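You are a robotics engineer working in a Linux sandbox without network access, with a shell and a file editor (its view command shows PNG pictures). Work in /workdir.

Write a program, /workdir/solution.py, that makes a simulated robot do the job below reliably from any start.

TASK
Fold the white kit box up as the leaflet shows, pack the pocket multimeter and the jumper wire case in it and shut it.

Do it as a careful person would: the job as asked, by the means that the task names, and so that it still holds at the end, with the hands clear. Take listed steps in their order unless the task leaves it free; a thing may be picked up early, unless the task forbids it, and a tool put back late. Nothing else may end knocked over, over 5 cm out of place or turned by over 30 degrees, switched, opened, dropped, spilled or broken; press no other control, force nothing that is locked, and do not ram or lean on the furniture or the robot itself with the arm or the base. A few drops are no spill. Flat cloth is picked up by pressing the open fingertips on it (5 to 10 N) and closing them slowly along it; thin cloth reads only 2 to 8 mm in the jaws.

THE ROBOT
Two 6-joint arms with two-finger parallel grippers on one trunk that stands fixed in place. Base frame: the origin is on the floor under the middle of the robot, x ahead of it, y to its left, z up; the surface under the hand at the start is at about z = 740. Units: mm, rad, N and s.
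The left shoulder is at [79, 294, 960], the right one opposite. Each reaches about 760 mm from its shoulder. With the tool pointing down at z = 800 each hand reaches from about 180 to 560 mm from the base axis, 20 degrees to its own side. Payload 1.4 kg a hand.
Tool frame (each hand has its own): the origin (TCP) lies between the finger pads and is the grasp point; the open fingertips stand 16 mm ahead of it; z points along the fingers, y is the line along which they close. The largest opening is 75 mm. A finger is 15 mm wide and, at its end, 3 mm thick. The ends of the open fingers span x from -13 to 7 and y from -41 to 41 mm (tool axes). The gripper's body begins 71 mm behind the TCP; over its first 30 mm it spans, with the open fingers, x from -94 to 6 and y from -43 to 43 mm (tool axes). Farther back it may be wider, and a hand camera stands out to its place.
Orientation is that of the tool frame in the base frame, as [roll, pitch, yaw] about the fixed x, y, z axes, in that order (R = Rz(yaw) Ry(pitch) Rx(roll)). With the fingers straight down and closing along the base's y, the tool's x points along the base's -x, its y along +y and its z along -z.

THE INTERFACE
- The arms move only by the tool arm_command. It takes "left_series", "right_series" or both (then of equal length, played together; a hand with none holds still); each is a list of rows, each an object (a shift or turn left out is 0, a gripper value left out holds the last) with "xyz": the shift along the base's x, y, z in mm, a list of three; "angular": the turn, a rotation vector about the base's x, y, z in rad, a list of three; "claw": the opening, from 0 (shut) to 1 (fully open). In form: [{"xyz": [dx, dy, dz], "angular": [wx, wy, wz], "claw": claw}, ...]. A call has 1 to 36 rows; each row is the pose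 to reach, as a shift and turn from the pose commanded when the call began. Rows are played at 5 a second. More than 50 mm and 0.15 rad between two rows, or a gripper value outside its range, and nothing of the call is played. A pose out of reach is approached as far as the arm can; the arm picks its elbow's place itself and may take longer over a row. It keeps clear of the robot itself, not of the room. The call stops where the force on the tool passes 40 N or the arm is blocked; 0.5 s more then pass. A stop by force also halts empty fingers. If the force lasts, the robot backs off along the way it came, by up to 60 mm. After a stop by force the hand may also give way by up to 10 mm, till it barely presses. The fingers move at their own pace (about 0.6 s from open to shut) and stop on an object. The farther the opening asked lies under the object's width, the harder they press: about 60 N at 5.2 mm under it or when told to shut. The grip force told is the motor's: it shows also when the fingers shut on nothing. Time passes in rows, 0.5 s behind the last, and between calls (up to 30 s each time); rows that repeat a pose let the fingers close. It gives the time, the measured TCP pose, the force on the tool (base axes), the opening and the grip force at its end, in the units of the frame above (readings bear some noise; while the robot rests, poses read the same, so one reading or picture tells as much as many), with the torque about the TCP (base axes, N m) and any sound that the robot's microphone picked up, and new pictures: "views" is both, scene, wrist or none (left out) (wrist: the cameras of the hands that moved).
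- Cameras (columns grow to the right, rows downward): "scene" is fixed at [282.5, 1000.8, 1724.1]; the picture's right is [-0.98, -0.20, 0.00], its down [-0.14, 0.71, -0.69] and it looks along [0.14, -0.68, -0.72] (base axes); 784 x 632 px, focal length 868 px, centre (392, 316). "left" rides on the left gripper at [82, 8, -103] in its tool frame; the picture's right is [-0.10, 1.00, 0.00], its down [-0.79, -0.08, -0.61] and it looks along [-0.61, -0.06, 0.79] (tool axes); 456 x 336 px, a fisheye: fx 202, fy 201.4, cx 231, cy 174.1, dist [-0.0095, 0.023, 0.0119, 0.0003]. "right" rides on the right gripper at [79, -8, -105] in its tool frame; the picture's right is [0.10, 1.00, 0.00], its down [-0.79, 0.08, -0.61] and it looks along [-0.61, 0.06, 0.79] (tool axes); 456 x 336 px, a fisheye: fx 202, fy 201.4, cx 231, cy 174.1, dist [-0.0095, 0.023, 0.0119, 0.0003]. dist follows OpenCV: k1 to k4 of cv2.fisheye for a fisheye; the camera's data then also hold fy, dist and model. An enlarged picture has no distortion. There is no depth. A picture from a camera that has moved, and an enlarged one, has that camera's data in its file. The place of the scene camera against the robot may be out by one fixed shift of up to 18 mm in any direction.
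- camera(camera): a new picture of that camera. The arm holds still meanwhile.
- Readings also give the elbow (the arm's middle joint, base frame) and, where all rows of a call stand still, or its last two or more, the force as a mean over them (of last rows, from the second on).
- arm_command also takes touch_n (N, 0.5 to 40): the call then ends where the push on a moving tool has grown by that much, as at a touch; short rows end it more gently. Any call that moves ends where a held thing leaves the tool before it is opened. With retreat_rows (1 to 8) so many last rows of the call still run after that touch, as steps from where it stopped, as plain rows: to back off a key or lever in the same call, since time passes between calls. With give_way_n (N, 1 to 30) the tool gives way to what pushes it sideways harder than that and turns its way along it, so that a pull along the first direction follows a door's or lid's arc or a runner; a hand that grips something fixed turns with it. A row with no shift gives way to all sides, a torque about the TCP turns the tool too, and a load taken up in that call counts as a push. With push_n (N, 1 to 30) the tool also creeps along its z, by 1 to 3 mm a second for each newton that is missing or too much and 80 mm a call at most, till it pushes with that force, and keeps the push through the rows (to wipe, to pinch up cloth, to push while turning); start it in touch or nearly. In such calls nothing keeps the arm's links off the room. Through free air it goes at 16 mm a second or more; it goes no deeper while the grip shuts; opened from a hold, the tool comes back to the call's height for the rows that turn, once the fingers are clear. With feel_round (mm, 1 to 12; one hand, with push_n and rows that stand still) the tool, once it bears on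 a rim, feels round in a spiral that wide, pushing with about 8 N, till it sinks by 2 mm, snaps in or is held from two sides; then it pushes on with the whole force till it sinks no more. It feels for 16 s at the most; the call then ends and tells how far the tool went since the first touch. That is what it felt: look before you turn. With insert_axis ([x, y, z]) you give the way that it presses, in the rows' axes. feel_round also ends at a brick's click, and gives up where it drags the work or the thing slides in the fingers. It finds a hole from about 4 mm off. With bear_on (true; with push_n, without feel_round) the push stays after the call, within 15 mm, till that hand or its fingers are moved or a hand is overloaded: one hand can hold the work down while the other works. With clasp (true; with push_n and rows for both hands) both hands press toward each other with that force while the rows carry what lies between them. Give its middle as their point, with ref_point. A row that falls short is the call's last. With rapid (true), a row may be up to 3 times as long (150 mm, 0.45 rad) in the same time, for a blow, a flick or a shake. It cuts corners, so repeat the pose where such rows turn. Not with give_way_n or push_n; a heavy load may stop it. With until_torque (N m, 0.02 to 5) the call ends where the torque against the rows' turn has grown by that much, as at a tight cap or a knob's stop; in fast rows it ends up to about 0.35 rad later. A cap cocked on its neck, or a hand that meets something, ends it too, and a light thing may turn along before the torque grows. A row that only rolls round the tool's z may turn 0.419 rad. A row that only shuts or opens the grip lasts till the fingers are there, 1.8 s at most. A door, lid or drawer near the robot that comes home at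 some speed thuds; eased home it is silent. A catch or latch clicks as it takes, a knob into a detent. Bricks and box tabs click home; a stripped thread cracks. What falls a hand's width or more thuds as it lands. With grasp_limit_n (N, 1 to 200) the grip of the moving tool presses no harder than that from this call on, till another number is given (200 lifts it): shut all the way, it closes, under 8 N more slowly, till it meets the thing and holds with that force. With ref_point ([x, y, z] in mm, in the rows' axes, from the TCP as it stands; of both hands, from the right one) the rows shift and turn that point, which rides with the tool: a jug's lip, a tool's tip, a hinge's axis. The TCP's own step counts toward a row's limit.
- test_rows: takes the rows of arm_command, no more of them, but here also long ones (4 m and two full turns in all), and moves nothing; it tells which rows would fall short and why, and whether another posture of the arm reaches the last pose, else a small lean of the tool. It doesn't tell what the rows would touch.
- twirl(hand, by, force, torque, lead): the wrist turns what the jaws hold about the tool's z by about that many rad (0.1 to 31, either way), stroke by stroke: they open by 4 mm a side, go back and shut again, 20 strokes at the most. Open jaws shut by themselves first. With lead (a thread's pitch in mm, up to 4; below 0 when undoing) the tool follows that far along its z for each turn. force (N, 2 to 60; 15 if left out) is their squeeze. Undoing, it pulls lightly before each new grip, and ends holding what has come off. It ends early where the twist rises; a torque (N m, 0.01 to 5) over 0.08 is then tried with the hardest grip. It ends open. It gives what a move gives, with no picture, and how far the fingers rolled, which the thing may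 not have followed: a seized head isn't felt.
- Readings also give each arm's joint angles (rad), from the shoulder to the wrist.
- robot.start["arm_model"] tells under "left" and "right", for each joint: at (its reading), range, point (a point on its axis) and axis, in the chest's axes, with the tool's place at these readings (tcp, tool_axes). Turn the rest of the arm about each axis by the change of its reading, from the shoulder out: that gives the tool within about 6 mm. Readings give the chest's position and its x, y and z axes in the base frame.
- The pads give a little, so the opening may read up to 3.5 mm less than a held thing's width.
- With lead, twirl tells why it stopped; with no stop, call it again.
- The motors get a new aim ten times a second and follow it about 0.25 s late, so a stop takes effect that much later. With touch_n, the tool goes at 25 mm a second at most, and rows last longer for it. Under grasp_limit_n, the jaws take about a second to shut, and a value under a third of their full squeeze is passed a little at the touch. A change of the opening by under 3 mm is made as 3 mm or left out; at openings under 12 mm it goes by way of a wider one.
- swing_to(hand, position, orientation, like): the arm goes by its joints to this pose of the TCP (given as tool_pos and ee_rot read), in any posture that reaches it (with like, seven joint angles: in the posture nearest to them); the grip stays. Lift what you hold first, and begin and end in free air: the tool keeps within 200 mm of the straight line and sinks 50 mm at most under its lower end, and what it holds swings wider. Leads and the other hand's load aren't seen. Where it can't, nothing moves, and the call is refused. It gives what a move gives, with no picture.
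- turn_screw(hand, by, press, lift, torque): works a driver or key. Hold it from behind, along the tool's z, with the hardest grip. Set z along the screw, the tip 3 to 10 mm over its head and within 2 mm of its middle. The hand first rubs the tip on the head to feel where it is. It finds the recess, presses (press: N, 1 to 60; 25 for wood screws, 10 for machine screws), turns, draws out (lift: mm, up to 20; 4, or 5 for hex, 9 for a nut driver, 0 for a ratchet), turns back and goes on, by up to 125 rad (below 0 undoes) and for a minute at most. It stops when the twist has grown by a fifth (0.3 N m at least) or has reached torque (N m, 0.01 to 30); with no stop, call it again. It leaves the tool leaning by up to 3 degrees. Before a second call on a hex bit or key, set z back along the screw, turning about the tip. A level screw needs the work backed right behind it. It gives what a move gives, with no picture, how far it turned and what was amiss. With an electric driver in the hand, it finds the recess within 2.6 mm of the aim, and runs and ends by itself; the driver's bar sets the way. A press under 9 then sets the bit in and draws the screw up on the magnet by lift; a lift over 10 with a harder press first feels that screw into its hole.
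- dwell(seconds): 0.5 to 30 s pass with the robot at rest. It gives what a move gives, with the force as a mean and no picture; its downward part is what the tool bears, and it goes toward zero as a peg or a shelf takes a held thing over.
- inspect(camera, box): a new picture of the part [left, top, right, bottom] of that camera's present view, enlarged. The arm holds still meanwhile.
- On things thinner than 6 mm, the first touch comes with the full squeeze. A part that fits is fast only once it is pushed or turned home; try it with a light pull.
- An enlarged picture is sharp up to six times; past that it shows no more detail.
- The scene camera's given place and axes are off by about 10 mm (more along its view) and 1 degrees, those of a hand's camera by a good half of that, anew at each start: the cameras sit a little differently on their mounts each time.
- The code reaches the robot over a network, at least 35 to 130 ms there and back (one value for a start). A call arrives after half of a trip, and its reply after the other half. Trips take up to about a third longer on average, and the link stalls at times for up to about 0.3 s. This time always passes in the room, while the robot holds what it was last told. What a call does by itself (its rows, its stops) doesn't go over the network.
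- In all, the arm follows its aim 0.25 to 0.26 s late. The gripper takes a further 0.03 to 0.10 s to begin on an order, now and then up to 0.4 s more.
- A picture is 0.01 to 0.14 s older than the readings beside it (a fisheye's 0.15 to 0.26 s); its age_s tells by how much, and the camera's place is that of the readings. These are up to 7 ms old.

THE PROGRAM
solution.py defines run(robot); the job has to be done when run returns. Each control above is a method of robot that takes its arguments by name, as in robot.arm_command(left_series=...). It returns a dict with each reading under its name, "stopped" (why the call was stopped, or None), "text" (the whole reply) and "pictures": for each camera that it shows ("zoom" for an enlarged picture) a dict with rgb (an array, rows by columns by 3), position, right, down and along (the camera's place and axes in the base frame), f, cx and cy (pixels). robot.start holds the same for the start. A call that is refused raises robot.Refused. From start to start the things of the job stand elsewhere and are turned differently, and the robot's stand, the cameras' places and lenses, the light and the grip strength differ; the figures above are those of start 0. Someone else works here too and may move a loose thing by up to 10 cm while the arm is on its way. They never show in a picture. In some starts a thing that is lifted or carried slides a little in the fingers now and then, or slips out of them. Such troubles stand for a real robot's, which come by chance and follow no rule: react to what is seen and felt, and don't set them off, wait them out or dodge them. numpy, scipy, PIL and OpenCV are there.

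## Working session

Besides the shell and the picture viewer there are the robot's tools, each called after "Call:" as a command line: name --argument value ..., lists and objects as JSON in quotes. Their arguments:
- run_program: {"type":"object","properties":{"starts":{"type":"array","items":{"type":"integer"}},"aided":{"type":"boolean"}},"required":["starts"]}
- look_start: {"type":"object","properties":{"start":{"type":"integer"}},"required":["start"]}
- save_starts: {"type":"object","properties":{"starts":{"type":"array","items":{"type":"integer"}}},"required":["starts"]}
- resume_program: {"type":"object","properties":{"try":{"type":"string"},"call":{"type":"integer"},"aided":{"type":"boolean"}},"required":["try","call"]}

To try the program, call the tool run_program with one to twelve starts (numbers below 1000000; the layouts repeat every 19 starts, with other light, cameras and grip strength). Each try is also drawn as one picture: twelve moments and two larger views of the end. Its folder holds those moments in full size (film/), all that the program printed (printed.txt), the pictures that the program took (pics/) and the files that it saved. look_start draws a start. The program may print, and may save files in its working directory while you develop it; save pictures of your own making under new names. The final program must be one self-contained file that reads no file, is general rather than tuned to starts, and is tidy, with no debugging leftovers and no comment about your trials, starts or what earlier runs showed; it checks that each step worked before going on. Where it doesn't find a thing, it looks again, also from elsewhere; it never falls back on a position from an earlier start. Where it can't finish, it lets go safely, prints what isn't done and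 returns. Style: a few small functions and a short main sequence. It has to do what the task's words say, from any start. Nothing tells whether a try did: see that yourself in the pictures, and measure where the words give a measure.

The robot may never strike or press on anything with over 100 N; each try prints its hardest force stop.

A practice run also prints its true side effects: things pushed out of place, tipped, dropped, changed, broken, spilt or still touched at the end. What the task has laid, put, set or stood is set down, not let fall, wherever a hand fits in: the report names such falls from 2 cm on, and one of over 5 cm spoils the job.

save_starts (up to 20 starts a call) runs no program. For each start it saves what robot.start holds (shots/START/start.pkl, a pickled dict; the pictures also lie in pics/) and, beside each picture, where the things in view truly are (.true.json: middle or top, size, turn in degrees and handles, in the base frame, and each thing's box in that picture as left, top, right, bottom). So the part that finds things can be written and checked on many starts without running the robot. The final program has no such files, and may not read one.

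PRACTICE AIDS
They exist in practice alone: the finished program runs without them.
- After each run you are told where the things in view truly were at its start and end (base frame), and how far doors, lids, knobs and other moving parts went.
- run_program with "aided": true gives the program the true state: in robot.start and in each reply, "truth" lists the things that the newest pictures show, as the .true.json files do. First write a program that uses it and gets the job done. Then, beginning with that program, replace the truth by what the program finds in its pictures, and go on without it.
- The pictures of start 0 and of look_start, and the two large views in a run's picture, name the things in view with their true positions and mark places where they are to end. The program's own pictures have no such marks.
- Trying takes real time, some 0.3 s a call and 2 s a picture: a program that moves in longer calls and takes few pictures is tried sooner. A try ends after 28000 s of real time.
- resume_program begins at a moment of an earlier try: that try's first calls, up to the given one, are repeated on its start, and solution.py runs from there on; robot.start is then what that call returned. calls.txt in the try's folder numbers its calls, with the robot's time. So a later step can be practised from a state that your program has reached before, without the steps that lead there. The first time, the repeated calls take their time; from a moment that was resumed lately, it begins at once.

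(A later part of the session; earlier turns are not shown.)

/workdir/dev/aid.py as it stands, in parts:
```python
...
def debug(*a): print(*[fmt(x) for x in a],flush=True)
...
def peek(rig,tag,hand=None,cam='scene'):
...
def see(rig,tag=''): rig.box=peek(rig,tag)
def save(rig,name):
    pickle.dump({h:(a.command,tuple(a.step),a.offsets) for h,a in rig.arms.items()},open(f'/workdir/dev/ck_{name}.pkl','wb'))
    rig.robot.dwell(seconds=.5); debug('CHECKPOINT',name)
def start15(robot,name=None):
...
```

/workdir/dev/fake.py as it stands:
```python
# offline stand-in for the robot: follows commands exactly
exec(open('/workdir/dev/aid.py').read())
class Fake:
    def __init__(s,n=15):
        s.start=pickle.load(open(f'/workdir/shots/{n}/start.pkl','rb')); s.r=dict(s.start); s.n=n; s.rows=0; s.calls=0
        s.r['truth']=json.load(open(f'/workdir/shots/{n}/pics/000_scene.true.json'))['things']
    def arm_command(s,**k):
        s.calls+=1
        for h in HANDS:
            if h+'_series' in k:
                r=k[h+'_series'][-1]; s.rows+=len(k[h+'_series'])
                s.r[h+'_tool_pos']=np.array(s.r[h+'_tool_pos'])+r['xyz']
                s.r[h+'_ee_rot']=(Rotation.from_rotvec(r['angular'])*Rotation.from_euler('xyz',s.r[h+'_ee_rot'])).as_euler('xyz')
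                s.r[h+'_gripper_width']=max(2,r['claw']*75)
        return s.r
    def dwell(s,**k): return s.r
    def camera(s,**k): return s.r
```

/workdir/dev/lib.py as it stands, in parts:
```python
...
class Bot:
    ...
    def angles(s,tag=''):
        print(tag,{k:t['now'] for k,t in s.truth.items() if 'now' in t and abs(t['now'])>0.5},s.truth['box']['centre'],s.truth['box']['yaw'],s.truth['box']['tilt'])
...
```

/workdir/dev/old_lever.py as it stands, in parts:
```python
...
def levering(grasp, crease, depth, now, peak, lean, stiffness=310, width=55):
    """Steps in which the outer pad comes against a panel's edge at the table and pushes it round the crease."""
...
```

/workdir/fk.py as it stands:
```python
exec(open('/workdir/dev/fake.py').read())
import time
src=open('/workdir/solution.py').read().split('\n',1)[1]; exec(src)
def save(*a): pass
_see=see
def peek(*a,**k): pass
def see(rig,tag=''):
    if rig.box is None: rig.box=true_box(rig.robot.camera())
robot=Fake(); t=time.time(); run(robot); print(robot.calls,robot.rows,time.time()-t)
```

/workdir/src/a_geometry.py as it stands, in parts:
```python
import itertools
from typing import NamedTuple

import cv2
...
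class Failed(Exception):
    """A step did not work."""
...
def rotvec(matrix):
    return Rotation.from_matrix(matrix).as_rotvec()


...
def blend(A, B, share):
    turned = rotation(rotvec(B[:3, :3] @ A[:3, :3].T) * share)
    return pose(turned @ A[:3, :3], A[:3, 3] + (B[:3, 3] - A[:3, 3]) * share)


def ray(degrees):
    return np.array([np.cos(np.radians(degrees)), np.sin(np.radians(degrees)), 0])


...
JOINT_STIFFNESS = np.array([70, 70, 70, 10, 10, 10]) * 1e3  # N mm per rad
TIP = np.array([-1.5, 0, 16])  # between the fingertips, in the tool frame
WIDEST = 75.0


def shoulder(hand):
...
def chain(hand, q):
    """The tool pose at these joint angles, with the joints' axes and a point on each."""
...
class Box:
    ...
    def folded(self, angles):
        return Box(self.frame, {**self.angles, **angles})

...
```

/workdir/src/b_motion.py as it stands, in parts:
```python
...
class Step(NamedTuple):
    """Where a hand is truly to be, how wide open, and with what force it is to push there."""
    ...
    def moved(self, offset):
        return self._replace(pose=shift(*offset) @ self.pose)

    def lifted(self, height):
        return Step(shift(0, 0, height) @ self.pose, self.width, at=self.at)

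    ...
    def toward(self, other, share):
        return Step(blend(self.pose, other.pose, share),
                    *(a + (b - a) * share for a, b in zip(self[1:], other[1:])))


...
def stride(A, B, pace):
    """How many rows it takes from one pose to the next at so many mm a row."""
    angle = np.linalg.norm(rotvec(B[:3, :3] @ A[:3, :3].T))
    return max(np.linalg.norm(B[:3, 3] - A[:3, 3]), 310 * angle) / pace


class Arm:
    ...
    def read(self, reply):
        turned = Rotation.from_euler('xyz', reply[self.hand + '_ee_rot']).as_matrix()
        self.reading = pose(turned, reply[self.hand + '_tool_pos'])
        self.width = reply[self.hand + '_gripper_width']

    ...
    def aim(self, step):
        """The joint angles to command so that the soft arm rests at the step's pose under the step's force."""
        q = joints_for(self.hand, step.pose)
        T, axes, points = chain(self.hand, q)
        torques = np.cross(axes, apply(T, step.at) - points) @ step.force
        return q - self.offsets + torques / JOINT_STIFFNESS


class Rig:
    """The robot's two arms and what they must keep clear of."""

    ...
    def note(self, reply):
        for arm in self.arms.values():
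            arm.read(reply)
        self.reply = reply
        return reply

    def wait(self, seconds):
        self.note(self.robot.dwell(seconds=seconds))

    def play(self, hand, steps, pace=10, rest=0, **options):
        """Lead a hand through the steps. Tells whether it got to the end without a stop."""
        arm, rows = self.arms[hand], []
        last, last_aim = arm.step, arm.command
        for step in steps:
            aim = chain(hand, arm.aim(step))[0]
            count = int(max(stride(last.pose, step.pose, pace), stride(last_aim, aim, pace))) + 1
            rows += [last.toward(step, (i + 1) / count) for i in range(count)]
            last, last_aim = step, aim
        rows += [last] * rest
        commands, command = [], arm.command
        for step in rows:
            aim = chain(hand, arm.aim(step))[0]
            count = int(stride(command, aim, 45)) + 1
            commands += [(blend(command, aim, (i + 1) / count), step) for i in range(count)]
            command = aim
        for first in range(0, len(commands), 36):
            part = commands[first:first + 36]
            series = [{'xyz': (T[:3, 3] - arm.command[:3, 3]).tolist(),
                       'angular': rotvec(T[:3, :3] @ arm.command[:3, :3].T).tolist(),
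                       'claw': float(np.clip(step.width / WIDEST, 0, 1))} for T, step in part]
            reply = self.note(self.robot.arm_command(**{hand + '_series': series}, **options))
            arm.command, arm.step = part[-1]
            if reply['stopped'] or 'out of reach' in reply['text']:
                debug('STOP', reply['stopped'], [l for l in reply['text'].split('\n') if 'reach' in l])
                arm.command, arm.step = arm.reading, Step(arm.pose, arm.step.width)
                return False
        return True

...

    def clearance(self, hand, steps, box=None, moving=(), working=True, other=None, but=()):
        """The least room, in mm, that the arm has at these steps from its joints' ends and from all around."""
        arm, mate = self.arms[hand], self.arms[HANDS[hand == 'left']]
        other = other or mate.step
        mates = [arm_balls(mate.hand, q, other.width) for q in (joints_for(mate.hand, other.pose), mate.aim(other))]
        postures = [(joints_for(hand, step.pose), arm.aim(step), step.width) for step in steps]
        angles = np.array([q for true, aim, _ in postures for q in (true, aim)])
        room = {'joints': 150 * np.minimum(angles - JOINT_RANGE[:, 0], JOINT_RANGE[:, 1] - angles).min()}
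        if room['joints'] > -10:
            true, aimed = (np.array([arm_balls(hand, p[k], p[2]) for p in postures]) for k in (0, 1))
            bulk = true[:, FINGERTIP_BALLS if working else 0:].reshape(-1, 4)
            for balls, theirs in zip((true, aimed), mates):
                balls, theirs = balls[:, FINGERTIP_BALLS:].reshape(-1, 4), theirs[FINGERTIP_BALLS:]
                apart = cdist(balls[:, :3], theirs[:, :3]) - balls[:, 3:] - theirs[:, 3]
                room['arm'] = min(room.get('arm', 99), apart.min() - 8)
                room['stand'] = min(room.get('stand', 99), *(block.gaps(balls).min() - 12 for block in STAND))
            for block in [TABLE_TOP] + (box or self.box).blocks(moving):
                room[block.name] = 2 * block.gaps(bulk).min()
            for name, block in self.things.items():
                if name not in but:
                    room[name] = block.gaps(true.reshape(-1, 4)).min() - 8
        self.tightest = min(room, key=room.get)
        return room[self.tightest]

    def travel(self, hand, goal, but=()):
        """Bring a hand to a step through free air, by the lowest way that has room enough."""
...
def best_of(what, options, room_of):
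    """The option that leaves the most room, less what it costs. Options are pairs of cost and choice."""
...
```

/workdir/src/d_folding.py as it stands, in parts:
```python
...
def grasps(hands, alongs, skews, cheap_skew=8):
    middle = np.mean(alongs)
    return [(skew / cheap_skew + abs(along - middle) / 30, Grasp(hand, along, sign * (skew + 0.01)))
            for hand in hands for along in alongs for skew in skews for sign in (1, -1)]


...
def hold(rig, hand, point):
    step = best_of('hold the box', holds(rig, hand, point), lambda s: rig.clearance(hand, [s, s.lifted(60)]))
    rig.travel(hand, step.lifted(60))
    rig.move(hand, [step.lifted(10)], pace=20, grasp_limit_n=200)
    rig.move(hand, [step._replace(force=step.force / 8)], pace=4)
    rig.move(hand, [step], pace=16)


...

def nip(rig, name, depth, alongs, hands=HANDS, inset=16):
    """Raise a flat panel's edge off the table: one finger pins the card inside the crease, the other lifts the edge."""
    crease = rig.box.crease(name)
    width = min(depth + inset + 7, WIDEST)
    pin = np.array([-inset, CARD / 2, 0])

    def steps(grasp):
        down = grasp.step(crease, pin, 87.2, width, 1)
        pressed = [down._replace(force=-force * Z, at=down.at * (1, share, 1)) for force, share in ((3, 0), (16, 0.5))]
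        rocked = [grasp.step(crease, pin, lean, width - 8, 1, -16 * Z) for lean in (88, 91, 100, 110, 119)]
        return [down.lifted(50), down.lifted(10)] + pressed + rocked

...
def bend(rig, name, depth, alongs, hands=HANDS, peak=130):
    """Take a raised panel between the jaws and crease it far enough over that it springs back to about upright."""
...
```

Call:
resume_program --try "022_start15" --call 4 --aided true

```text
start 15: the program crashed; ended at 117 s after 55 calls; force stops 1, the hardest at 40 N; side effects: kit box right side is still touched; picture: runs/028_start15/film.png
truly, at the start (base frame, mm): white kit box middle [408.0, 105.0, 741.0], turned 5.0 degrees; pocket multimeter middle [339.0, -268.0, 751.0], turned -165.0 degrees; white kit box inside top [408.0, 107.0, 743.0], turned 5.0 degrees; jumper wire case middle [467.0, -211.0, 749.0], turned 131.0 degrees; white kit box inner wall middle [421.0, -53.0, 741.0], turned to 0.0 degrees (shut 90.0, open 0.0); white kit box wall top middle [419.0, -26.0, 741.0], turned to -0.0 degrees (shut 90.0, open 0.0); white kit box left front ear middle [297.0, -12.0, 741.0], turned to -0.0 degrees (shut 90.0, open 0.0); white kit box lid flap middle [383.0, 405.0, 741.0], turned to 0.0 degrees (shut 90.0, open 0.0); white kit box front wall middle [417.0, 0.0, 741.0], turned to -0.0 degrees (shut 90.0, open 0.0); white kit box left lid wing middle [281.0, 304.0, 741.0], turned to 0.0 degrees (shut 90.0, open 0.0); white kit box lid middle [391.0, 310.0, 741.0], turned to 0.0 degrees (shut 90.0, open 0.0); white kit box right front ear middle [537.0, 8.0, 741.0], turned to -0.0 degrees (shut 90.0, open 0.0); white kit box left back ear middle [280.0, 200.0, 741.0], turned to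 0.0 degrees (shut 90.0, open 0.0); white kit box left side middle [288.0, 95.0, 741.0], turned to 0.0 degrees (shut 90.0, open 0.0); white kit box right lid wing middle [501.0, 322.0, 741.0], turned to 0.0 degrees (shut 90.0, open 0.0); white kit box back wall middle [399.0, 210.0, 741.0], turned to -0.0 degrees (shut 90.0, open 0.0)
truly, at the end (base frame, mm): white kit box middle [403.0, 105.0, 742.0], turned 3.0 degrees; pocket multimeter middle [339.0, -268.0, 751.0], turned -165.0 degrees; white kit box inside top [403.0, 107.0, 743.0], turned 3.0 degrees; jumper wire case middle [467.0, -211.0, 749.0], turned 131.0 degrees; white kit box right side middle [488.0, 109.0, 762.0], turned to 119.2 degrees (shut 90.0, open 0.0); white kit box right back ear middle [483.0, 213.0, 762.0], turned to 0.1 degrees (shut 90.0, open 0.0); white kit box right front ear middle [493.0, 2.0, 762.0], turned to -0.0 degrees (shut 90.0, open 0.0); white kit box back wall middle [398.0, 210.0, 742.0], turned to 0.0 degrees (shut 90.0, open 0.0); white kit box front wall middle [408.0, 0.0, 742.0], turned to 0.1 degrees (shut 90.0, open 0.0); white kit box wall top middle [409.0, -27.0, 742.0], turned to -0.0 degrees (shut 90.0, open 0.0); white kit box inner wall middle [410.0, -53.0, 742.0], turned to -0.0 degrees (shut 90.0, open 0.0); white kit box left side middle [283.0, 99.0, 742.0], turned to 0.3 degrees (shut 90.0, open 0.0); white kit box right lid wing middle [503.0, 318.0, 742.0], turned to 0.0 degrees (shut 90.0, open 0.0); white kit box lid middle [393.0, 310.0, 742.0], turned to -0.1 degrees (shut 90.0, open 0.0); white kit box left back ear middle [278.0, 204.0, 742.0], turned to 0.2 degrees (shut 90.0, open 0.0); white kit box left front ear middle [288.0, -8.0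, 742.0], turned to 0.4 degrees (shut 90.0, open 0.0)
truly, parts that move: white kit box inner wall turns from 90 (shut) to 0 (open) degrees: 0 at the start, 0 to 0 on the way, -0 at the end; white kit box wall top turns from 90 (shut) to 0 (open) degrees: -0 at the start, -0 to -0 on the way, -0 at the end; white kit box left front ear turns from 90 (shut) to 0 (open) degrees: -0 at the start, -0 to 0.4 on the way, 0.4 at the end; white kit box lid flap turns from 90 (shut) to 0 (open) degrees: 0 at the start, 0 to 0 on the way, 0 at the end; white kit box front wall turns from 90 (shut) to 0 (open) degrees: -0 at the start, -0 to 0.4 on the way, 0.1 at the end; white kit box left lid wing turns from 90 (shut) to 0 (open) degrees: 0 at the start, 0 to 0 on the way, 0 at the end; white kit box lid turns from 90 (shut) to 0 (open) degrees: 0 at the start, -0.2 to 0 on the way, -0.1 at the end; white kit box right front ear turns from 90 (shut) to 0 (open) degrees: -0 at the start, -0 to -0 on the way, -0 at the end
[7.2] start 408,105,4.7 
plan raise the right side left -50 0.0 38.9 joints
[31.8] rocked 410,105,4.9 | l [87.7 49.8 -0.2][86.4 49.8 -0.6] e[-19.5 -0.1 -13.7][0.3 3.8 0.2] w1.4 F[-4 1 17]
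[34.7] nipped 411,105,4.9 
plan raise the right side left -50 0.0 36.3 joints
[55.9] rocked 410,105,4.8 rs=10| l [117.6 49.1 13. ][91.3 48.8 -0.9] e[ -4. -1.3 -11.8][-1. 1.2 0. ] w29.8 F[-2 1 15]
[59.0] nipped 410,105,4.8 rs=10
plan raise the right side left -50 0.0 37.2 joints
[86.8] rocked 408,105,4.6 rs=40| l [131.3 47.6 20.5][93.3 47.1 -0.5] e[ 2.5 -2.8 -7.9][-1.6 0.1 -0.3] w43.4 F[ 2 1 14]
[89.9] nipped 407,105,4.6 rs=18
plan bend the right side left 0 15.0 20.2 joints
[103.6] gripped 379,108,3.1 rs=59| l [118.5 2.8 27.7][111.6 2.6 28.8] e[-11.2 4.5 -5.4][0.9 2.9 0.4] w6.9 F[1 0 3]
[115.2] peak 396,106,1.9 rs=111| l [88.1 4.4 35.2][83.3 4.1 31.2] e[-1.1 2.3 7.1][0.5 0. 1. ] w6.2 F[-4 1 9]
STOP stopped in row 6 (left hand): the force on the tool passed its limit at 40 N (the readings are from after the stop); the commanded pose is now the measured one []
Traceback (most recent call last):
  File "solution.py", line 9, in run
    bend(rig,name,47,(-50,-25,0,25,50)); see(rig,'bent')
    ~~~~^^^^^^^^^^^^^^^^^^^^^^^^^^^^^^^
  File "/workdir/src/d_folding.py", line 143, in bend
    rig.move(hand, back, pace=25, rest=1)
    ~~~~~~~~^^^^^^^^^^^^^^^^^^^^^^^^^^^^^
  File "/workdir/src/b_motion.py", line 110, in move
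    raise Failed(f'the {hand} hand was stopped')
<run_path>.Failed: the left hand was stopped
```

```bash
cd /workdir && ls runs/028_start15/film runs/028_start15/pics | tr '\n' ' '; tail -14 runs/028_start15/calls.txt; python - <<'EOF'
from PIL import Image
im=Image.open('/workdir/runs/028_start15/film.png'); print(im.size)
im.crop((0,600,1280,1000)).save('/workdir/m.png')
EOF
```

```text
runs/028_start15/film: 00_0s.png 01_7s.png 02_23s.png 03_35s.png 04_46s.png 05_56s.png 06_65s.png 07_77s.png 08_87s.png 09_103s.png 10_115s.png 11_117s.png  runs/028_start15/pics: 006_scene.json 006_scene.png 019_scene.json 019_scene.png 022_scene.json 022_scene.png 036_scene.json 036_scene.png 039_scene.json 039_scene.png 055_scene.json 055_scene.png 058_scene.json 058_scene.png 068_scene.json 068_scene.png 072_scene.json 072_scene.png 46 89.9 s arm_command
47 89.9 s camera
48 91.8 s arm_command
49 93.0 s arm_command
50 95.0 s arm_command
51 97.5 s arm_command
52 99.6 s dwell
53 102.6 s arm_command
54 103.6 s arm_command
55 103.6 s camera
56 106.6 s arm_command
57 115.2 s dwell
58 115.3 s camera
59 116.9 s arm_command
(1280, 1000)
```

View /workdir/m.png

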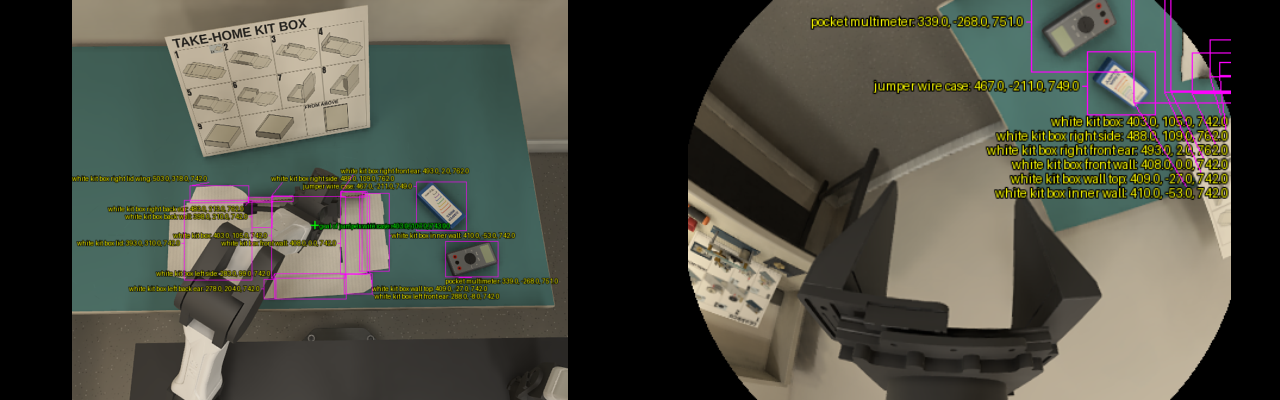

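```bash
cd /workdir && cat > solution.py <<'EOF'
def run(robot):
    def p(t,r): print(t,r['time_s'],r['left_gripper_width'],r['left_gripper_force'],r['left_contact_force'],r['stopped'])
    p('start',robot.start)
    p('dwell',robot.dwell(seconds=2))
    p('shut',robot.arm_command(left_series=[{'claw':0}],grasp_limit_n=200))
    p('dwell',robot.dwell(seconds=2))
    r=robot.inspect(camera='left',box=[150,120,310,280])
    p('open',robot.arm_command(left_series=[{'claw':0.2}]))
    p('shut',robot.arm_command(left_series=[{'claw':0}]))
    p('dwell',robot.dwell(seconds=2))
EOF
```

```text
(no output)
```

Call:
resume_program --try "028_start15" --call 54

```text
start 15: the program ran to its end; ended at 114 s after 7 calls; force stops 0; side effects: none; picture: runs/029_start15/film.png
truly, at the start (base frame, mm): white kit box middle [408.0, 105.0, 741.0], turned 5.0 degrees; pocket multimeter middle [339.0, -268.0, 751.0], turned -165.0 degrees; white kit box inside top [408.0, 107.0, 743.0], turned 5.0 degrees; jumper wire case middle [467.0, -211.0, 749.0], turned 131.0 degrees; white kit box inner wall middle [421.0, -53.0, 741.0], turned to 0.0 degrees (shut 90.0, open 0.0); white kit box wall top middle [419.0, -26.0, 741.0], turned to -0.0 degrees (shut 90.0, open 0.0); white kit box left front ear middle [297.0, -12.0, 741.0], turned to -0.0 degrees (shut 90.0, open 0.0); white kit box lid flap middle [383.0, 405.0, 741.0], turned to 0.0 degrees (shut 90.0, open 0.0); white kit box front wall middle [417.0, 0.0, 741.0], turned to -0.0 degrees (shut 90.0, open 0.0); white kit box left lid wing middle [281.0, 304.0, 741.0], turned to 0.0 degrees (shut 90.0, open 0.0); white kit box lid middle [391.0, 310.0, 741.0], turned to 0.0 degrees (shut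 90.0, open 0.0); white kit box right front ear middle [537.0, 8.0, 741.0], turned to -0.0 degrees (shut 90.0, open 0.0); white kit box left back ear middle [280.0, 200.0, 741.0], turned to 0.0 degrees (shut 90.0, open 0.0); white kit box left side middle [288.0, 95.0, 741.0], turned to 0.0 degrees (shut 90.0, open 0.0); white kit box right lid wing middle [501.0, 322.0, 741.0], turned to 0.0 degrees (shut 90.0, open 0.0); white kit box back wall middle [399.0, 210.0, 741.0], turned to -0.0 degrees (shut 90.0, open 0.0)
truly, at the end (base frame, mm): white kit box middle [366.0, 108.0, 741.0], turned 2.0 degrees; pocket multimeter middle [339.0, -268.0, 751.0], turned -165.0 degrees; white kit box inside top [366.0, 110.0, 743.0], turned 2.0 degrees; jumper wire case middle [467.0, -211.0, 749.0], turned 131.0 degrees; white kit box right side middle [483.0, 112.0, 753.0], turned to 28.4 degrees (shut 90.0, open 0.0); white kit box right front ear middle [487.0, 5.0, 753.0], turned to -0.0 degrees (shut 90.0, open 0.0); white kit box back wall middle [362.0, 213.0, 742.0], turned to 0.0 degrees (shut 90.0, open 0.0); white kit box front wall middle [370.0, 3.0, 742.0], turned to 0.2 degrees (shut 90.0, open 0.0); white kit box wall top middle [371.0, -24.0, 742.0], turned to -0.0 degrees (shut 90.0, open 0.0); white kit box right lid wing middle [468.0, 320.0, 742.0], turned to 0.0 degrees (shut 90.0, open 0.0); white kit box inner wall middle [372.0, -51.0, 742.0], turned to -0.0 degrees (shut 90.0, open 0.0); leaflet middle [732.0, 170.0, 873.0], turned -79.0 degrees; white kit box lid middle [358.0, 313.0, 742.0], turned to -0.0 degrees (shut 90.0, open 0.0); white kit box left side middle [246.0, 104.0, 742.0], turned to 0.3 degrees (shut 90.0, open 0.0); white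 kit box left back ear middle [242.0, 208.0, 742.0], turned to 0.1 degrees (shut 90.0, open 0.0); white kit box left front ear middle [250.0, -4.0, 742.0], turned to 0.4 degrees (shut 90.0, open 0.0)
truly, parts that move: white kit box inner wall turns from 90 (shut) to 0 (open) degrees: 0 at the start, 0 to 0 on the way, -0 at the end; white kit box wall top turns from 90 (shut) to 0 (open) degrees: -0 at the start, -0 to -0 on the way, -0 at the end; white kit box left front ear turns from 90 (shut) to 0 (open) degrees: -0 at the start, -0 to 0.4 on the way, 0.4 at the end; white kit box lid flap turns from 90 (shut) to 0 (open) degrees: 0 at the start, 0 to 0 on the way, 0 at the end; white kit box front wall turns from 90 (shut) to 0 (open) degrees: -0 at the start, -0 to 0.4 on the way, 0.2 at the end; white kit box left lid wing turns from 90 (shut) to 0 (open) degrees: 0 at the start, 0 to 0 on the way, 0 at the end; white kit box lid turns from 90 (shut) to 0 (open) degrees: 0 at the start, -0.2 to 0.1 on the way, -0 at the end; white kit box right front ear turns from 90 (shut) to 0 (open) degrees: -0 at the start, -0 to -0 on the way, -0 at the end
start 103.6 6.9 23.3 [0.5, 1.1, 3.5] None
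dwell 106.1 6.9 22.7 [1.3, 0.3, 3.1] None
shut 106.9 6.9 22.6 [0.0, 0.2, 3.4] None
dwell 109.5 6.7 22.8 [1.0, -0.5, 4.0] None
open 110.5 14.7 0.0 [-1.9, -0.8, 0.2] None
shut 111.5 0.0 39.1 [-0.8, 0.1, -0.3] None
dwell 114.1 0.0 38.7 [-0.3, -0.2, 0.4] None
```

```bash
cd /workdir && cat > solution.py <<'EOF'
def run(robot):
    def p(t,r): print(t,r['time_s'],r['left_gripper_width'],r['left_gripper_force'],r['left_contact_force'],r['stopped'],[l for l in r['text'].split('\n') if 'grip' in l.lower() and 'gripper_' not in l])
    p('30',robot.arm_command(left_series=[{'claw':0}]*3,grasp_limit_n=30))
    p('45',robot.arm_command(left_series=[{'claw':0}]*3,grasp_limit_n=45))
    p('8',robot.arm_command(left_series=[{'claw':0}]*3,grasp_limit_n=8))
    p('200 move',robot.arm_command(left_series=[{'claw':0,'xyz':[0,0,1]}]*3,grasp_limit_n=200))
    p('.01',robot.arm_command(left_series=[{'claw':0.01}]*3))
    p('0',robot.arm_command(left_series=[{'claw':0}]*3))
    p('.05',robot.arm_command(left_series=[{'claw':0.05}]*3))
    p('0',robot.arm_command(left_series=[{'claw':0}]*3))
EOF
```

```text
(no output)
```

Call:
resume_program --try "028_start15" --call 54

```text
start 15: the program ran to its end; ended at 114 s after 8 calls; force stops 0; side effects: kit box right side is still touched; picture: runs/030_start15/film.png
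truly, at the start (base frame, mm): white kit box middle [408.0, 105.0, 741.0], turned 5.0 degrees; pocket multimeter middle [339.0, -268.0, 751.0], turned -165.0 degrees; white kit box inside top [408.0, 107.0, 743.0], turned 5.0 degrees; jumper wire case middle [467.0, -211.0, 749.0], turned 131.0 degrees; white kit box inner wall middle [421.0, -53.0, 741.0], turned to 0.0 degrees (shut 90.0, open 0.0); white kit box wall top middle [419.0, -26.0, 741.0], turned to -0.0 degrees (shut 90.0, open 0.0); white kit box left front ear middle [297.0, -12.0, 741.0], turned to -0.0 degrees (shut 90.0, open 0.0); white kit box lid flap middle [383.0, 405.0, 741.0], turned to 0.0 degrees (shut 90.0, open 0.0); white kit box front wall middle [417.0, 0.0, 741.0], turned to -0.0 degrees (shut 90.0, open 0.0); white kit box left lid wing middle [281.0, 304.0, 741.0], turned to 0.0 degrees (shut 90.0, open 0.0); white kit box lid middle [391.0, 310.0, 741.0], turned to 0.0 degrees (shut 90.0, open 0.0); white kit box right front ear middle [537.0, 8.0, 741.0], turned to -0.0 degrees (shut 90.0, open 0.0); white kit box left back ear middle [280.0, 200.0, 741.0], turned to 0.0 degrees (shut 90.0, open 0.0); white kit box left side middle [288.0, 95.0, 741.0], turned to 0.0 degrees (shut 90.0, open 0.0); white kit box right lid wing middle [501.0, 322.0, 741.0], turned to 0.0 degrees (shut 90.0, open 0.0); white kit box back wall middle [399.0, 210.0, 741.0], turned to -0.0 degrees (shut 90.0, open 0.0)
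truly, at the end (base frame, mm): white kit box middle [374.0, 107.0, 741.0], turned 2.0 degrees; pocket multimeter middle [339.0, -268.0, 751.0], turned -165.0 degrees; white kit box inside top [374.0, 108.0, 743.0], turned 2.0 degrees; jumper wire case middle [467.0, -211.0, 749.0], turned 131.0 degrees; white kit box right side middle [479.0, 111.0, 764.0], turned to 68.6 degrees (shut 90.0, open 0.0); white kit box right back ear middle [475.0, 216.0, 763.0], turned to 0.1 degrees (shut 90.0, open 0.0); white kit box right front ear middle [484.0, 4.0, 763.0], turned to -0.0 degrees (shut 90.0, open 0.0); white kit box back wall middle [370.0, 212.0, 741.0], turned to 0.0 degrees (shut 90.0, open 0.0); white kit box front wall middle [379.0, 1.0, 742.0], turned to 0.1 degrees (shut 90.0, open 0.0); white kit box wall top middle [380.0, -25.0, 742.0], turned to -0.0 degrees (shut 90.0, open 0.0); white kit box inner wall middle [381.0, -52.0, 742.0], turned to -0.0 degrees (shut 90.0, open 0.0); white kit box right lid wing middle [475.0, 319.0, 742.0], turned to 0.0 degrees (shut 90.0, open 0.0); white kit box lid middle [365.0, 312.0, 742.0], turned to -0.0 degrees (shut 90.0, open 0.0); white kit box left side middle [254.0, 101.0, 742.0], turned to 0.4 degrees (shut 90.0, open 0.0); leaflet middle [732.0, 170.0, 873.0], turned -79.0 degrees; white kit box left back ear middle [250.0, 206.0, 742.0], turned to 0.1 degrees (shut 90.0, open 0.0)
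truly, parts that move: white kit box inner wall turns from 90 (shut) to 0 (open) degrees: 0 at the start, 0 to 0 on the way, -0 at the end; white kit box wall top turns from 90 (shut) to 0 (open) degrees: -0 at the start, -0 to -0 on the way, -0 at the end; white kit box left front ear turns from 90 (shut) to 0 (open) degrees: -0 at the start, -0 to -0 on the way, -0 at the end; white kit box lid flap turns from 90 (shut) to 0 (open) degrees: 0 at the start, 0 to 0 on the way, 0 at the end; white kit box front wall turns from 90 (shut) to 0 (open) degrees: -0 at the start, -0 to 0.2 on the way, 0.1 at the end; white kit box left lid wing turns from 90 (shut) to 0 (open) degrees: 0 at the start, 0 to 0 on the way, 0 at the end; white kit box lid turns from 90 (shut) to 0 (open) degrees: 0 at the start, 0 to 0 on the way, -0 at the end; white kit box right front ear turns from 90 (shut) to 0 (open) degrees: -0 at the start, -0 to -0 on the way, -0 at the end
30 105.2 4.6 29.1 [0.7, 0.9, 4.7] None []
45 106.4 2.2 50.8 [-0.3, -0.4, 6.1] None []
8 107.7 5.1 11.1 [-6.8, 2.2, 2.3] None []
200 move 108.9 2.2 51.0 [-6.5, 1.5, 3.6] None []
.01 110.0 2.2 50.8 [-1.3, 1.4, 5.2] None []
0 111.2 2.2 50.9 [-3.1, 0.4, 4.9] None []
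.05 112.9 5.8 16.2 [-1.4, 1.2, 1.7] None []
0 114.1 3.4 50.8 [-1.5, -0.8, 7.7] None []
```

```bash
cd /workdir && python - <<'EOF'
s=open('src/b_motion.py').read()
i=s.index("    def play(");j=s.index("    def clearance(")
s=s[:i]+'''    def play(self, hand, steps, pace=10, rest=0, squeeze=None):
        """Lead a hand through the steps at so many mm a row. Returns what a stop has left of them."""
        arm, rows = self.arms[hand], []
        last, command = arm.step, arm.command
        for step in steps:
            count = int(max(stride(last.pose, step.pose, pace), stride(command, arm.command_for(step), pace))) + 1
            for i in range(count):
                between = last.toward(step, (i + 1) / count)
                aim = arm.command_for(between)
                parts = int(stride(command, aim, 45)) + 1
                rows += [(blend(command, aim, (k + 1) / parts), between) for k in range(parts)]
                command = aim
            last = step
        rows += rows[-1:] * rest
        options = {'grasp_limit_n': squeeze} if squeeze else {}
        for first in range(0, len(rows), 36):
            part = rows[first:first + 36]
            series = [{'xyz': (T[:3, 3] - arm.command[:3, 3]).tolist(),
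                       'angular': rotvec(T[:3, :3] @ arm.command[:3, :3].T).tolist(),
                       'claw': float(np.clip(step.width / WIDEST, 0, 1))} for T, step in part]
            reply = self.note(self.robot.arm_command(**{hand + '_series': series}, **options))
            arm.command, arm.step = part[-1]
            if reply['stopped'] or 'out of reach' in reply['text']:
                debug('STOP', (reply['stopped'] or '')[:70], [l for l in reply['text'].split('\\n') if 'reach' in l])
                row = re.search(r'row (\\d+)', reply['stopped'] or '')
                left = [step for _, step in rows[first + (min(int(row[1]), len(part)) - 1 if row else 0):]]
                arm.command, arm.step = arm.reading, Step(arm.pose, left[0].width)
                return left
        return []

    def move(self, hand, steps, **options):
        """As play, but it takes the way up again after a jolt."""
        for _ in range(3):
            steps = self.play(hand, steps, **options)
            if not steps:
                return
        raise Failed(f'the {hand} hand is held up')

    def grip(self, hand, width, squeeze=FIRM):
        self.move(hand, [self.arms[hand].step._replace(width=width)], rest=2, squeeze=squeeze)
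        return self.arms[hand].width

'''+s[j:]
s=s.replace('''        return q - self.offsets + torques / JOINT_STIFFNESS
''','''        return q - self.offsets + torques / JOINT_STIFFNESS

    def command_for(self, step):
        return chain(self.hand, self.aim(step))[0]
''')
open('src/b_motion.py','w').write(s)
s=open('src/a_geometry.py').read()
s=s.replace("import itertools\n","import itertools\nimport re\n").replace("WIDEST = 75.0\n","WIDEST = 75.0\nFIRM = 100  # a limit above the gripper's strength, in N\n")
open('src/a_geometry.py','w').write(s)
s=open('src/d_folding.py').read()
s=s.replace("grasp_limit_n=200","squeeze=FIRM").replace("grasp_limit_n=","squeeze=").replace("all(rig.play(hand, [step], pace=pace, squeeze=8) and","all(not rig.play(hand, [step], pace=pace, squeeze=10) and")
s=s.replace("(16, 0.5)","(18, 0.55)").replace("1, -16 * Z)","1, -18 * Z)")
open('src/d_folding.py','w').write(s)
EOF
cat > solution.py <<'EOF'
exec(open('/workdir/dev/aid.py').read())
def run(robot):
    rig=start15(robot,'parked')
    for name in ('right side','left side'):
        for k in range(5):
            nip(rig,name,47,(-50,-25,0,25,50)); see(rig,'nipped')
            if robot.__class__.__name__=='Fake': rig.box=rig.box.folded({name:20})
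            if rig.box.angles[name]>14: break
        bend(rig,name,47,(-50,-25,0,25,50)); see(rig,'bent')
    save(rig,'sides')
EOF
python fk.py | tail -1
```

```text
34 201 0.39723634719848633
```

Call:
resume_program --try "022_start15" --call 4 --aided true

```text
start 15: the program ran to its end; ended at 251 s after 130 calls; force stops 0; side effects: none; picture: runs/031_start15/film.png
truly, at the start (base frame, mm): white kit box middle [408.0, 105.0, 741.0], turned 5.0 degrees; pocket multimeter middle [339.0, -268.0, 751.0], turned -165.0 degrees; white kit box inside top [408.0, 107.0, 743.0], turned 5.0 degrees; jumper wire case middle [467.0, -211.0, 749.0], turned 131.0 degrees; white kit box inner wall middle [421.0, -53.0, 741.0], turned to 0.0 degrees (shut 90.0, open 0.0); white kit box wall top middle [419.0, -26.0, 741.0], turned to -0.0 degrees (shut 90.0, open 0.0); white kit box left front ear middle [297.0, -12.0, 741.0], turned to -0.0 degrees (shut 90.0, open 0.0); white kit box lid flap middle [383.0, 405.0, 741.0], turned to 0.0 degrees (shut 90.0, open 0.0); white kit box front wall middle [417.0, 0.0, 741.0], turned to -0.0 degrees (shut 90.0, open 0.0); white kit box left lid wing middle [281.0, 304.0, 741.0], turned to 0.0 degrees (shut 90.0, open 0.0); white kit box lid middle [391.0, 310.0, 741.0], turned to 0.0 degrees (shut 90.0, open 0.0); white kit box right front ear middle [537.0, 8.0, 741.0], turned to -0.0 degrees (shut 90.0, open 0.0); white kit box left back ear middle [280.0, 200.0, 741.0], turned to 0.0 degrees (shut 90.0, open 0.0); white kit box left side middle [288.0, 95.0, 741.0], turned to 0.0 degrees (shut 90.0, open 0.0); white kit box right lid wing middle [501.0, 322.0, 741.0], turned to 0.0 degrees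 (shut 90.0, open 0.0); white kit box back wall middle [399.0, 210.0, 741.0], turned to -0.0 degrees (shut 90.0, open 0.0)
truly, at the end (base frame, mm): white kit box middle [417.0, 100.0, 741.0], turned 5.0 degrees; pocket multimeter middle [339.0, -268.0, 751.0], turned -165.0 degrees; white kit box inside top [417.0, 101.0, 743.0], turned 5.0 degrees; jumper wire case middle [467.0, -211.0, 749.0], turned 131.0 degrees; white kit box left side middle [315.0, 91.0, 764.0], turned to 74.7 degrees (shut 90.0, open 0.0); white kit box left back ear middle [307.0, 196.0, 764.0], turned to 0.8 degrees (shut 90.0, open 0.0); white kit box left front ear middle [323.0, -16.0, 764.0], turned to 0.1 degrees (shut 90.0, open 0.0); white kit box back wall middle [409.0, 205.0, 742.0], turned to 0.0 degrees (shut 90.0, open 0.0); white kit box front wall middle [425.0, -5.0, 742.0], turned to 0.2 degrees (shut 90.0, open 0.0); white kit box wall top middle [428.0, -32.0, 742.0], turned to -0.0 degrees (shut 90.0, open 0.0); white kit box left lid wing middle [291.0, 298.0, 742.0], turned to 0.5 degrees (shut 90.0, open 0.0); white kit box inner wall middle [430.0, -58.0, 742.0], turned to -0.0 degrees (shut 90.0, open 0.0); white kit box right side middle [524.0, 108.0, 763.0], turned to 63.8 degrees (shut 90.0, open 0.0); white kit box lid middle [401.0, 304.0, 742.0], turned to -0.0 degrees (shut 90.0, open 0.0); white kit box right back ear middle [515.0, 213.0, 763.0], turned to 0.1 degrees (shut 90.0, open 0.0); white kit box right front ear middle [532.0, 1.0, 763.0], turned to -0.0 degrees (shut 90.0, open 0.0)
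truly, parts that move: white kit box inner wall turns from 90 (shut) to 0 (open) degrees: 0 at the start, 0 to 0 on the way, -0 at the end; white kit box wall top turns from 90 (shut) to 0 (open) degrees: -0 at the start, -0 to -0 on the way, -0 at the end; white kit box left front ear turns from 90 (shut) to 0 (open) degrees: -0 at the start, -0 to 0.2 on the way, 0.1 at the end; white kit box lid flap turns from 90 (shut) to 0 (open) degrees: 0 at the start, 0 to 0 on the way, 0 at the end; white kit box front wall turns from 90 (shut) to 0 (open) degrees: -0 at the start, -0 to 0.4 on the way, 0.2 at the end; white kit box left lid wing turns from 90 (shut) to 0 (open) degrees: 0 at the start, 0 to 0.5 on the way, 0.5 at the end; white kit box lid turns from 90 (shut) to 0 (open) degrees: 0 at the start, -0.2 to 0 on the way, -0 at the end; white kit box right front ear turns from 90 (shut) to 0 (open) degrees: -0 at the start, -0 to -0 on the way, -0 at the end
[7.2] start 408,105,4.7 
plan raise the right side left -50 0.0 38.9 joints
[32.5] rocked 411,105,5.0 rs=4| l [82.5 50.3 -1.2][82.5 50.3 -1.2] e[-21.4 0.6 -18.7][-0.1 4.8 -0.2] w0.0 F[-4 -2 17]
[35.9] nipped 411,105,5.0 rs=4
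plan raise the right side left -50 0.0 36.3 joints
[57.0] rocked 412,105,4.9 rs=6| l [87.8 50.4 -0.5][87.3 50.4 -0.7] e[-18.2 -0. -18.2][-0. 4.1 0. ] w0.5 F[-2 -2 17]
[60.5] nipped 412,105,4.9 rs=6
plan raise the right side left -50 0.0 35.1 joints
[87.0] rocked 410,105,4.6 rs=37| l [131.2 48. 20.2][93.3 47.4 -1. ] e[ 2.7 -2.6 -8.3][-1.4 -0.2 -0.2] w43.5 F[ 4 0 16]
[90.5] nipped 410,105,4.8 rs=17
plan bend the right side left -25 15.0 36.3 joints
[103.3] gripped 381,108,3.3 rs=61| l [117.6 28.1 28.7][111.2 27.9 29.7] e[-11.7 4.6 -5.8][0.9 3.1 0.1] w6.4 F[0 0 3]
[115.0] peak 396,107,2.0 rs=110| l [89. 29. 35.3][84.1 28.7 31.2] e[-1.2 2.3 6.1][0.7 0. 1.1] w6.4 F[-4 0 9]
[121.6] bent 406,103,4.4 rs=65
plan raise the left side left 0 -0.0 56.5 joints
[141.4] rocked 405,102,4.5 rs=64 ls=3| l [-91.7 -0.9 1.3][-112.6 -0.5 8.2] e[ 6.1 -1.3 -8.6][-0.7 -1.6 -0.9] w22.1 F[ 3 -1 16]
[144.3] nipped 405,102,4.4 rs=64 ls=3
plan raise the left side left 0 -0.0 56.8 base
[163.3] rocked 404,102,4.5 rs=64 ls=3| l [-93. -0.2 1.2][-115.6 0.2 8.9] e[ 4.2 -0.7 -8.4][-0.2 -1.2 -0.7] w23.8 F[ 0 1 16]
[166.0] nipped 404,102,4.5 rs=64 ls=3
plan raise the left side left 0 -0.0 56.8 base
[187.3] rocked 403,101,4.4 rs=64 ls=10| l [-95.6 -0.6 1.5][-95.6 -0.6 1.5] e[ 9.8 -0.9 -16.2][-0.7 -2.6 -1.5] w0.0 F[ 5 -1 14]
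[190.2] nipped 403,101,4.4 rs=64 ls=10
plan raise the left side left 0 -0.0 54.5 left side
[216.9] rocked 406,101,4.8 rs=64 ls=40| l [-100.1 1.8 2. ][-136.9 2. 23.3] e[-7.5 1. -5.5][0.1 1.1 0.1] w42.6 F[-2 0 17]
[219.8] nipped 406,101,4.8 rs=64 ls=19
plan bend the left side left 0 -15.0 29.3 joints
[231.4] gripped 419,102,5.2 rs=64 ls=81| l [-103.6 4.3 34.4][-105.7 4.3 34.2] e[7.6 3.2 1.1][ 0.8 -1.6 0.5] w2.1 F[0 1 1]
[243.1] peak 418,101,5.5 rs=64 ls=127| l [-79.8 6. 27.6][-81.3 6. 28.8] e[7.2 3.5 2.7][ 1.2 -2. -0.5] w1.9 F[0 1 4]
[249.7] bent 417,100,4.6 rs=64 ls=75
CHECKPOINT sides
```

```bash
cd /workdir && cp src/d_folding.py dev/old_nip2.py && python - <<'EOF'
s=open('src/d_folding.py').read()
i=s.index('def nip(')
s=s[:i]+'''def levering(grasp, crease, depth, now, peak, stiffness=310, width=60):
    """Steps in which the outer pad comes against a panel's edge at the table and pushes it round the crease."""
    bite = min(depth * ray(now)[1], 16)
    lean, firm = (85.5, 7) if bite < 8 else (82, 3)

    def at(angle):
        tip = depth * ray(angle) + 1.5 * ray(angle - 90) - bite * ray(max(lean, angle))
        turning = stiffness * np.radians(angle - max(now, angle / 2)) / (depth - bite)
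        force = turning * ray(angle + 90) - firm * np.clip((lean - angle) / 60, 0, 1) * ray(angle / 4)
        return grasp.step(crease, tip, lean, width, -1, crease[:3, :3] @ force)

    start = at(now)
    outside = start.lifted(0).moved(9 * crease[:3, 0])
    down = -(5 if bite < 8 else 2) * Z
    coming = [outside.lifted(55), outside.lifted(9), outside._replace(force=down),
              start._replace(force=start.force * 1.4 + down), start]
    return coming, [at(angle) for angle in np.linspace(now, peak, 2 + int((peak - now) / 10))]


def lever(rig, hand, name, depth, peak, alongs):
    crease, now = rig.box.crease(name), rig.box.angles[name]
    grasp = best_of('fold the ' + name, grasps([hand], alongs, (0, 12, 24), 3), lambda g: rig.clearance(
        hand, sum(levering(g, crease, depth, now, peak), [])[::2], moving=[name]))
    coming, arc = levering(grasp, crease, depth, now, peak)
    rig.travel(hand, coming[0])
    rig.move(hand, coming[1:2], pace=20)
    rig.move(hand, coming[2:], pace=4)
    peek(rig, 'at edge', hand, None)
    rig.move(hand, arc, pace=4 if now < 10 else 8)
    rig.wait(5)
    peek(rig, 'peak', hand)
    back = arc[::-1][:len(arc) // 2 + 2]
    free = back[-1].lifted(0).moved(8 * crease[:3, 0])
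    rig.move(hand, back + [free, free.lifted(55)], pace=14)
'''
open('src/d_folding.py','w').write(s)
EOF
sed -i 's/^FIRM = 100.*/FIRM = 55  # a limit on the squeeze that lets the gripper use its whole strength, in N/' src/a_geometry.py
cat > solution.py <<'EOF'
exec(open('/workdir/dev/aid.py').read())
def run(robot):
    rig=start15(robot,'parked')
    hold(rig,'right',(0,-45)); see(rig,'held')
    for name in ('left side','right side'):
        for k in range(4):
            now=rig.box.angles[name]
            if now>72: break
            lever(rig,'left',name,47,45 if now<12 else 140,(-55,-35,0,35,55)); see(rig,'-->')
            if robot.__class__.__name__=='Fake': rig.box=rig.box.folded({name:20 if now<10 else 80})
    save(rig,'sides')
EOF
python fk.py
```

```text
plan hold the box z[-0.06, 0.7, -0.71] x[-1.0, -0.08, -0.0] 43.9 base
plan fold the left side left 35 -0.0 37.6 arm
plan fold the left side left 55 -0.0 25.9 arm
plan fold the right side left -55 -0.0 21.4 joints
plan fold the right side left -55 -0.0 20.9 joints
25 369 0.4753878116607666
```

Call:
resume_program --try "022_start15" --call 4 --aided true

```text
start 15: the program ran to its end; ended at 218 s after 75 calls; force stops 0; side effects: kit box is still touched; picture: runs/032_start15/film.png
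truly, at the start (base frame, mm): white kit box middle [408.0, 105.0, 741.0], turned 5.0 degrees; pocket multimeter middle [339.0, -268.0, 751.0], turned -165.0 degrees; white kit box inside top [408.0, 107.0, 743.0], turned 5.0 degrees; jumper wire case middle [467.0, -211.0, 749.0], turned 131.0 degrees; white kit box inner wall middle [421.0, -53.0, 741.0], turned to 0.0 degrees (shut 90.0, open 0.0); white kit box wall top middle [419.0, -26.0, 741.0], turned to -0.0 degrees (shut 90.0, open 0.0); white kit box left front ear middle [297.0, -12.0, 741.0], turned to -0.0 degrees (shut 90.0, open 0.0); white kit box lid flap middle [383.0, 405.0, 741.0], turned to 0.0 degrees (shut 90.0, open 0.0); white kit box front wall middle [417.0, 0.0, 741.0], turned to -0.0 degrees (shut 90.0, open 0.0); white kit box left lid wing middle [281.0, 304.0, 741.0], turned to 0.0 degrees (shut 90.0, open 0.0); white kit box lid middle [391.0, 310.0, 741.0], turned to 0.0 degrees (shut 90.0, open 0.0); white kit box right front ear middle [537.0, 8.0, 741.0], turned to -0.0 degrees (shut 90.0, open 0.0); white kit box left back ear middle [280.0, 200.0, 741.0], turned to 0.0 degrees (shut 90.0, open 0.0); white kit box left side middle [288.0, 95.0, 741.0], turned to 0.0 degrees (shut 90.0, open 0.0); white kit box right lid wing middle [501.0, 322.0, 741.0], turned to 0.0 degrees (shut 90.0, open 0.0); white kit box back wall middle [399.0, 210.0, 741.0], turned to -0.0 degrees (shut 90.0, open 0.0)
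truly, at the end (base frame, mm): white kit box middle [403.0, 106.0, 741.0], turned 7.0 degrees; pocket multimeter middle [339.0, -268.0, 751.0], turned -165.0 degrees; white kit box inside top [403.0, 108.0, 743.0], turned 7.0 degrees; jumper wire case middle [467.0, -211.0, 749.0], turned 131.0 degrees; white kit box front wall middle [416.0, 2.0, 742.0], turned to 0.1 degrees (shut 90.0, open 0.0); white kit box wall top middle [419.0, -25.0, 742.0], turned to -0.0 degrees (shut 90.0, open 0.0); white kit box right side middle [522.0, 121.0, 742.0], turned to 0.0 degrees (shut 90.0, open 0.0); white kit box right back ear middle [509.0, 225.0, 742.0], turned to 0.0 degrees (shut 90.0, open 0.0); white kit box inner wall middle [423.0, -51.0, 742.0], turned to -0.0 degrees (shut 90.0, open 0.0); white kit box left front ear middle [297.0, -15.0, 742.0], turned to 0.1 degrees (shut 90.0, open 0.0); white kit box left side middle [284.0, 91.0, 742.0], turned to 0.2 degrees (shut 90.0, open 0.0); white kit box right front ear middle [535.0, 15.0, 742.0], turned to 0.0 degrees (shut 90.0, open 0.0); white kit box back wall middle [390.0, 211.0, 741.0], turned to 0.0 degrees (shut 90.0, open 0.0); white kit box right lid wing middle [486.0, 327.0, 742.0], turned to 0.1 degrees (shut 90.0, open 0.0); white kit box left back ear middle [271.0, 195.0, 742.0], turned to 0.0 degrees (shut 90.0, open 0.0); leaflet middle [732.0, 170.0, 873.0], turned -79.0 degrees
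truly, parts that move: white kit box inner wall turns from 90 (shut) to 0 (open) degrees: 0 at the start, 0 to 0 on the way, -0 at the end; white kit box wall top turns from 90 (shut) to 0 (open) degrees: -0 at the start, -0 to -0 on the way, -0 at the end; white kit box left front ear turns from 90 (shut) to 0 (open) degrees: -0 at the start, -0 to 0.1 on the way, 0.1 at the end; white kit box lid flap turns from 90 (shut) to 0 (open) degrees: 0 at the start, 0 to 0 on the way, 0 at the end; white kit box front wall turns from 90 (shut) to 0 (open) degrees: -0 at the start, -0 to 0.1 on the way, 0.1 at the end; white kit box left lid wing turns from 90 (shut) to 0 (open) degrees: 0 at the start, 0 to 0 on the way, 0 at the end; white kit box lid turns from 90 (shut) to 0 (open) degrees: 0 at the start, 0 to 0 on the way, -0 at the end; white kit box right front ear turns from 90 (shut) to 0 (open) degrees: -0 at the start, -0 to -0 on the way, 0 at the end
4.7 
plan hold the box z[-0.06, 0.7, -0.71] x[-1.0, -0.08, -0.0] 43.9 base
[18.4] held 408,105,4.7 
plan fold the left side left 35 -0.0 37.5 arm
[32.7] at edge 408,105,4.7 | l [-81.5 34.7 5.1][-141.9 34.6 0.1] e[ 1.9 -0.3 0.3][-0.2 -0.2 0.1] w60.6 F[-7 0 1]
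[41.5] peak 408,105,4.6 | l [-28.4 20.4 55.8][-86.6 19.9 41.3] e[ 40.8 -14. 12.3][-2.3 -9.5 0.1] w60.0 F[ 1 0 -1]
[45.0] --> 408,105,4.6 
plan fold the left side left 35 -0.0 37.7 arm
[53.8] at edge 408,105,4.6 | l [-80.9 34.5 5.1][-141.3 34.3 0.2] e[ 2.5 -0.5 0.3][-0.3 -0.1 0.1] w60.6 F[-7 0 0]
[62.6] peak 408,105,4.6 | l [-29.9 20.2 55.7][-88.2 19.9 41.4] e[ 39.6 -14. 12.3][-2.6 -9.4 -0.1] w60.0 F[-1 0 -1]
[66.0] --> 408,105,4.6 
plan fold the left side left 35 -0.0 37.8 arm
[74.9] at edge 408,105,4.6 | l [-81.3 34.7 5.6][-141.7 34.7 0.2] e[ 2. -0.3 0.5][ 0.1 -0.6 0. ] w60.6 F[-6 0 1]
[83.7] peak 409,105,4.6 | l [-30.8 20.5 55.1][-89. 19.9 40.6] e[ 38.7 -14.1 11.6][-2.5 -9.5 0.1] w60.0 F[ 0 -1 0]
[87.3] --> 409,105,4.6 
plan fold the left side left 35 -0.0 37.9 arm
[96.2] at edge 409,105,4.6 | l [-81.2 36. 5.1][-141.6 35.8 0.2] e[2.3 0.9 0.3][ 0.1 -0.2 0.2] w60.6 F[-8 0 0]
[105.0] peak 409,106,4.6 | l [-29.8 19.5 54.8][-88. 19.3 40.3] e[ 39.9 -14.6 11.3][-2.8 -9.5 -0.3] w60.0 F[ 0 0 -1]
[108.4] --> 409,106,4.6 
plan fold the right side left -55 -0.0 21.9 joints
[126.3] at edge 409,106,4.6 | l [78.5 55.8 3.6][138.9 55.6 -2. ] e[-4.7 0.7 -1.6][ 0.1 0.8 -0.2] w60.6 F[8 1 1]
[135.3] peak 407,106,5.4 | l [19.8 58.3 39. ][77.3 55.3 22.1] e[-51.7 3.1 -6. ][ 1.2 11.8 -2.2] w60.0 F[ 2 -1 -1]
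[139.0] --> 407,106,5.4 
plan fold the right side left -55 0.0 20.4 joints
[156.0] at edge 407,106,5.4 | l [137.6 54.8 -1.5][77.3 54.5 4.6] e[-5.8 -0.5 -0.9][0.3 1.4 0.2] w60.6 F[ 4 2 -1]
[164.9] peak 406,106,5.9 | l [83.4 63.3 27. ][25.4 62.1 42.5] e[-45.1 8.3 -2. ][ 3.1 10.4 1.2] w60.0 F[ 1 0 -1]
[168.4] --> 406,106,5.9 
plan fold the right side left -55 0.0 22.9 joints
[180.3] at edge 406,106,5.9 | l [137.5 52.6 -1.6][77.2 52.4 4.3] e[-6. -2.5 -1. ][-0.2 1.1 0.2] w60.6 F[5 0 0]
[189.2] peak 404,106,6.5 | l [83.2 62.9 27.7][25.3 61.6 43.3] e[-46.2 7.9 -1.3][ 3. 10.5 1.4] w60.0 F[1 1 0]
[192.7] --> 404,106,6.5 
plan fold the right side left -55 0.0 26.4 joints
[204.6] at edge 404,106,6.5 | l [138. 53.2 -1.7][77.7 53.1 4. ] e[-5.6 -1.8 -1.2][-0.1 0.9 0.1] w60.6 F[6 1 1]
[213.6] peak 403,106,7.3 | l [82.6 64.4 27.2][24.7 63.4 42.9] e[-46.1 9.5 -1.8][ 3.6 10.6 1.1] w60.0 F[ 1 0 -1]
[217.0] --> 403,106,7.3 
CHECKPOINT sides
```

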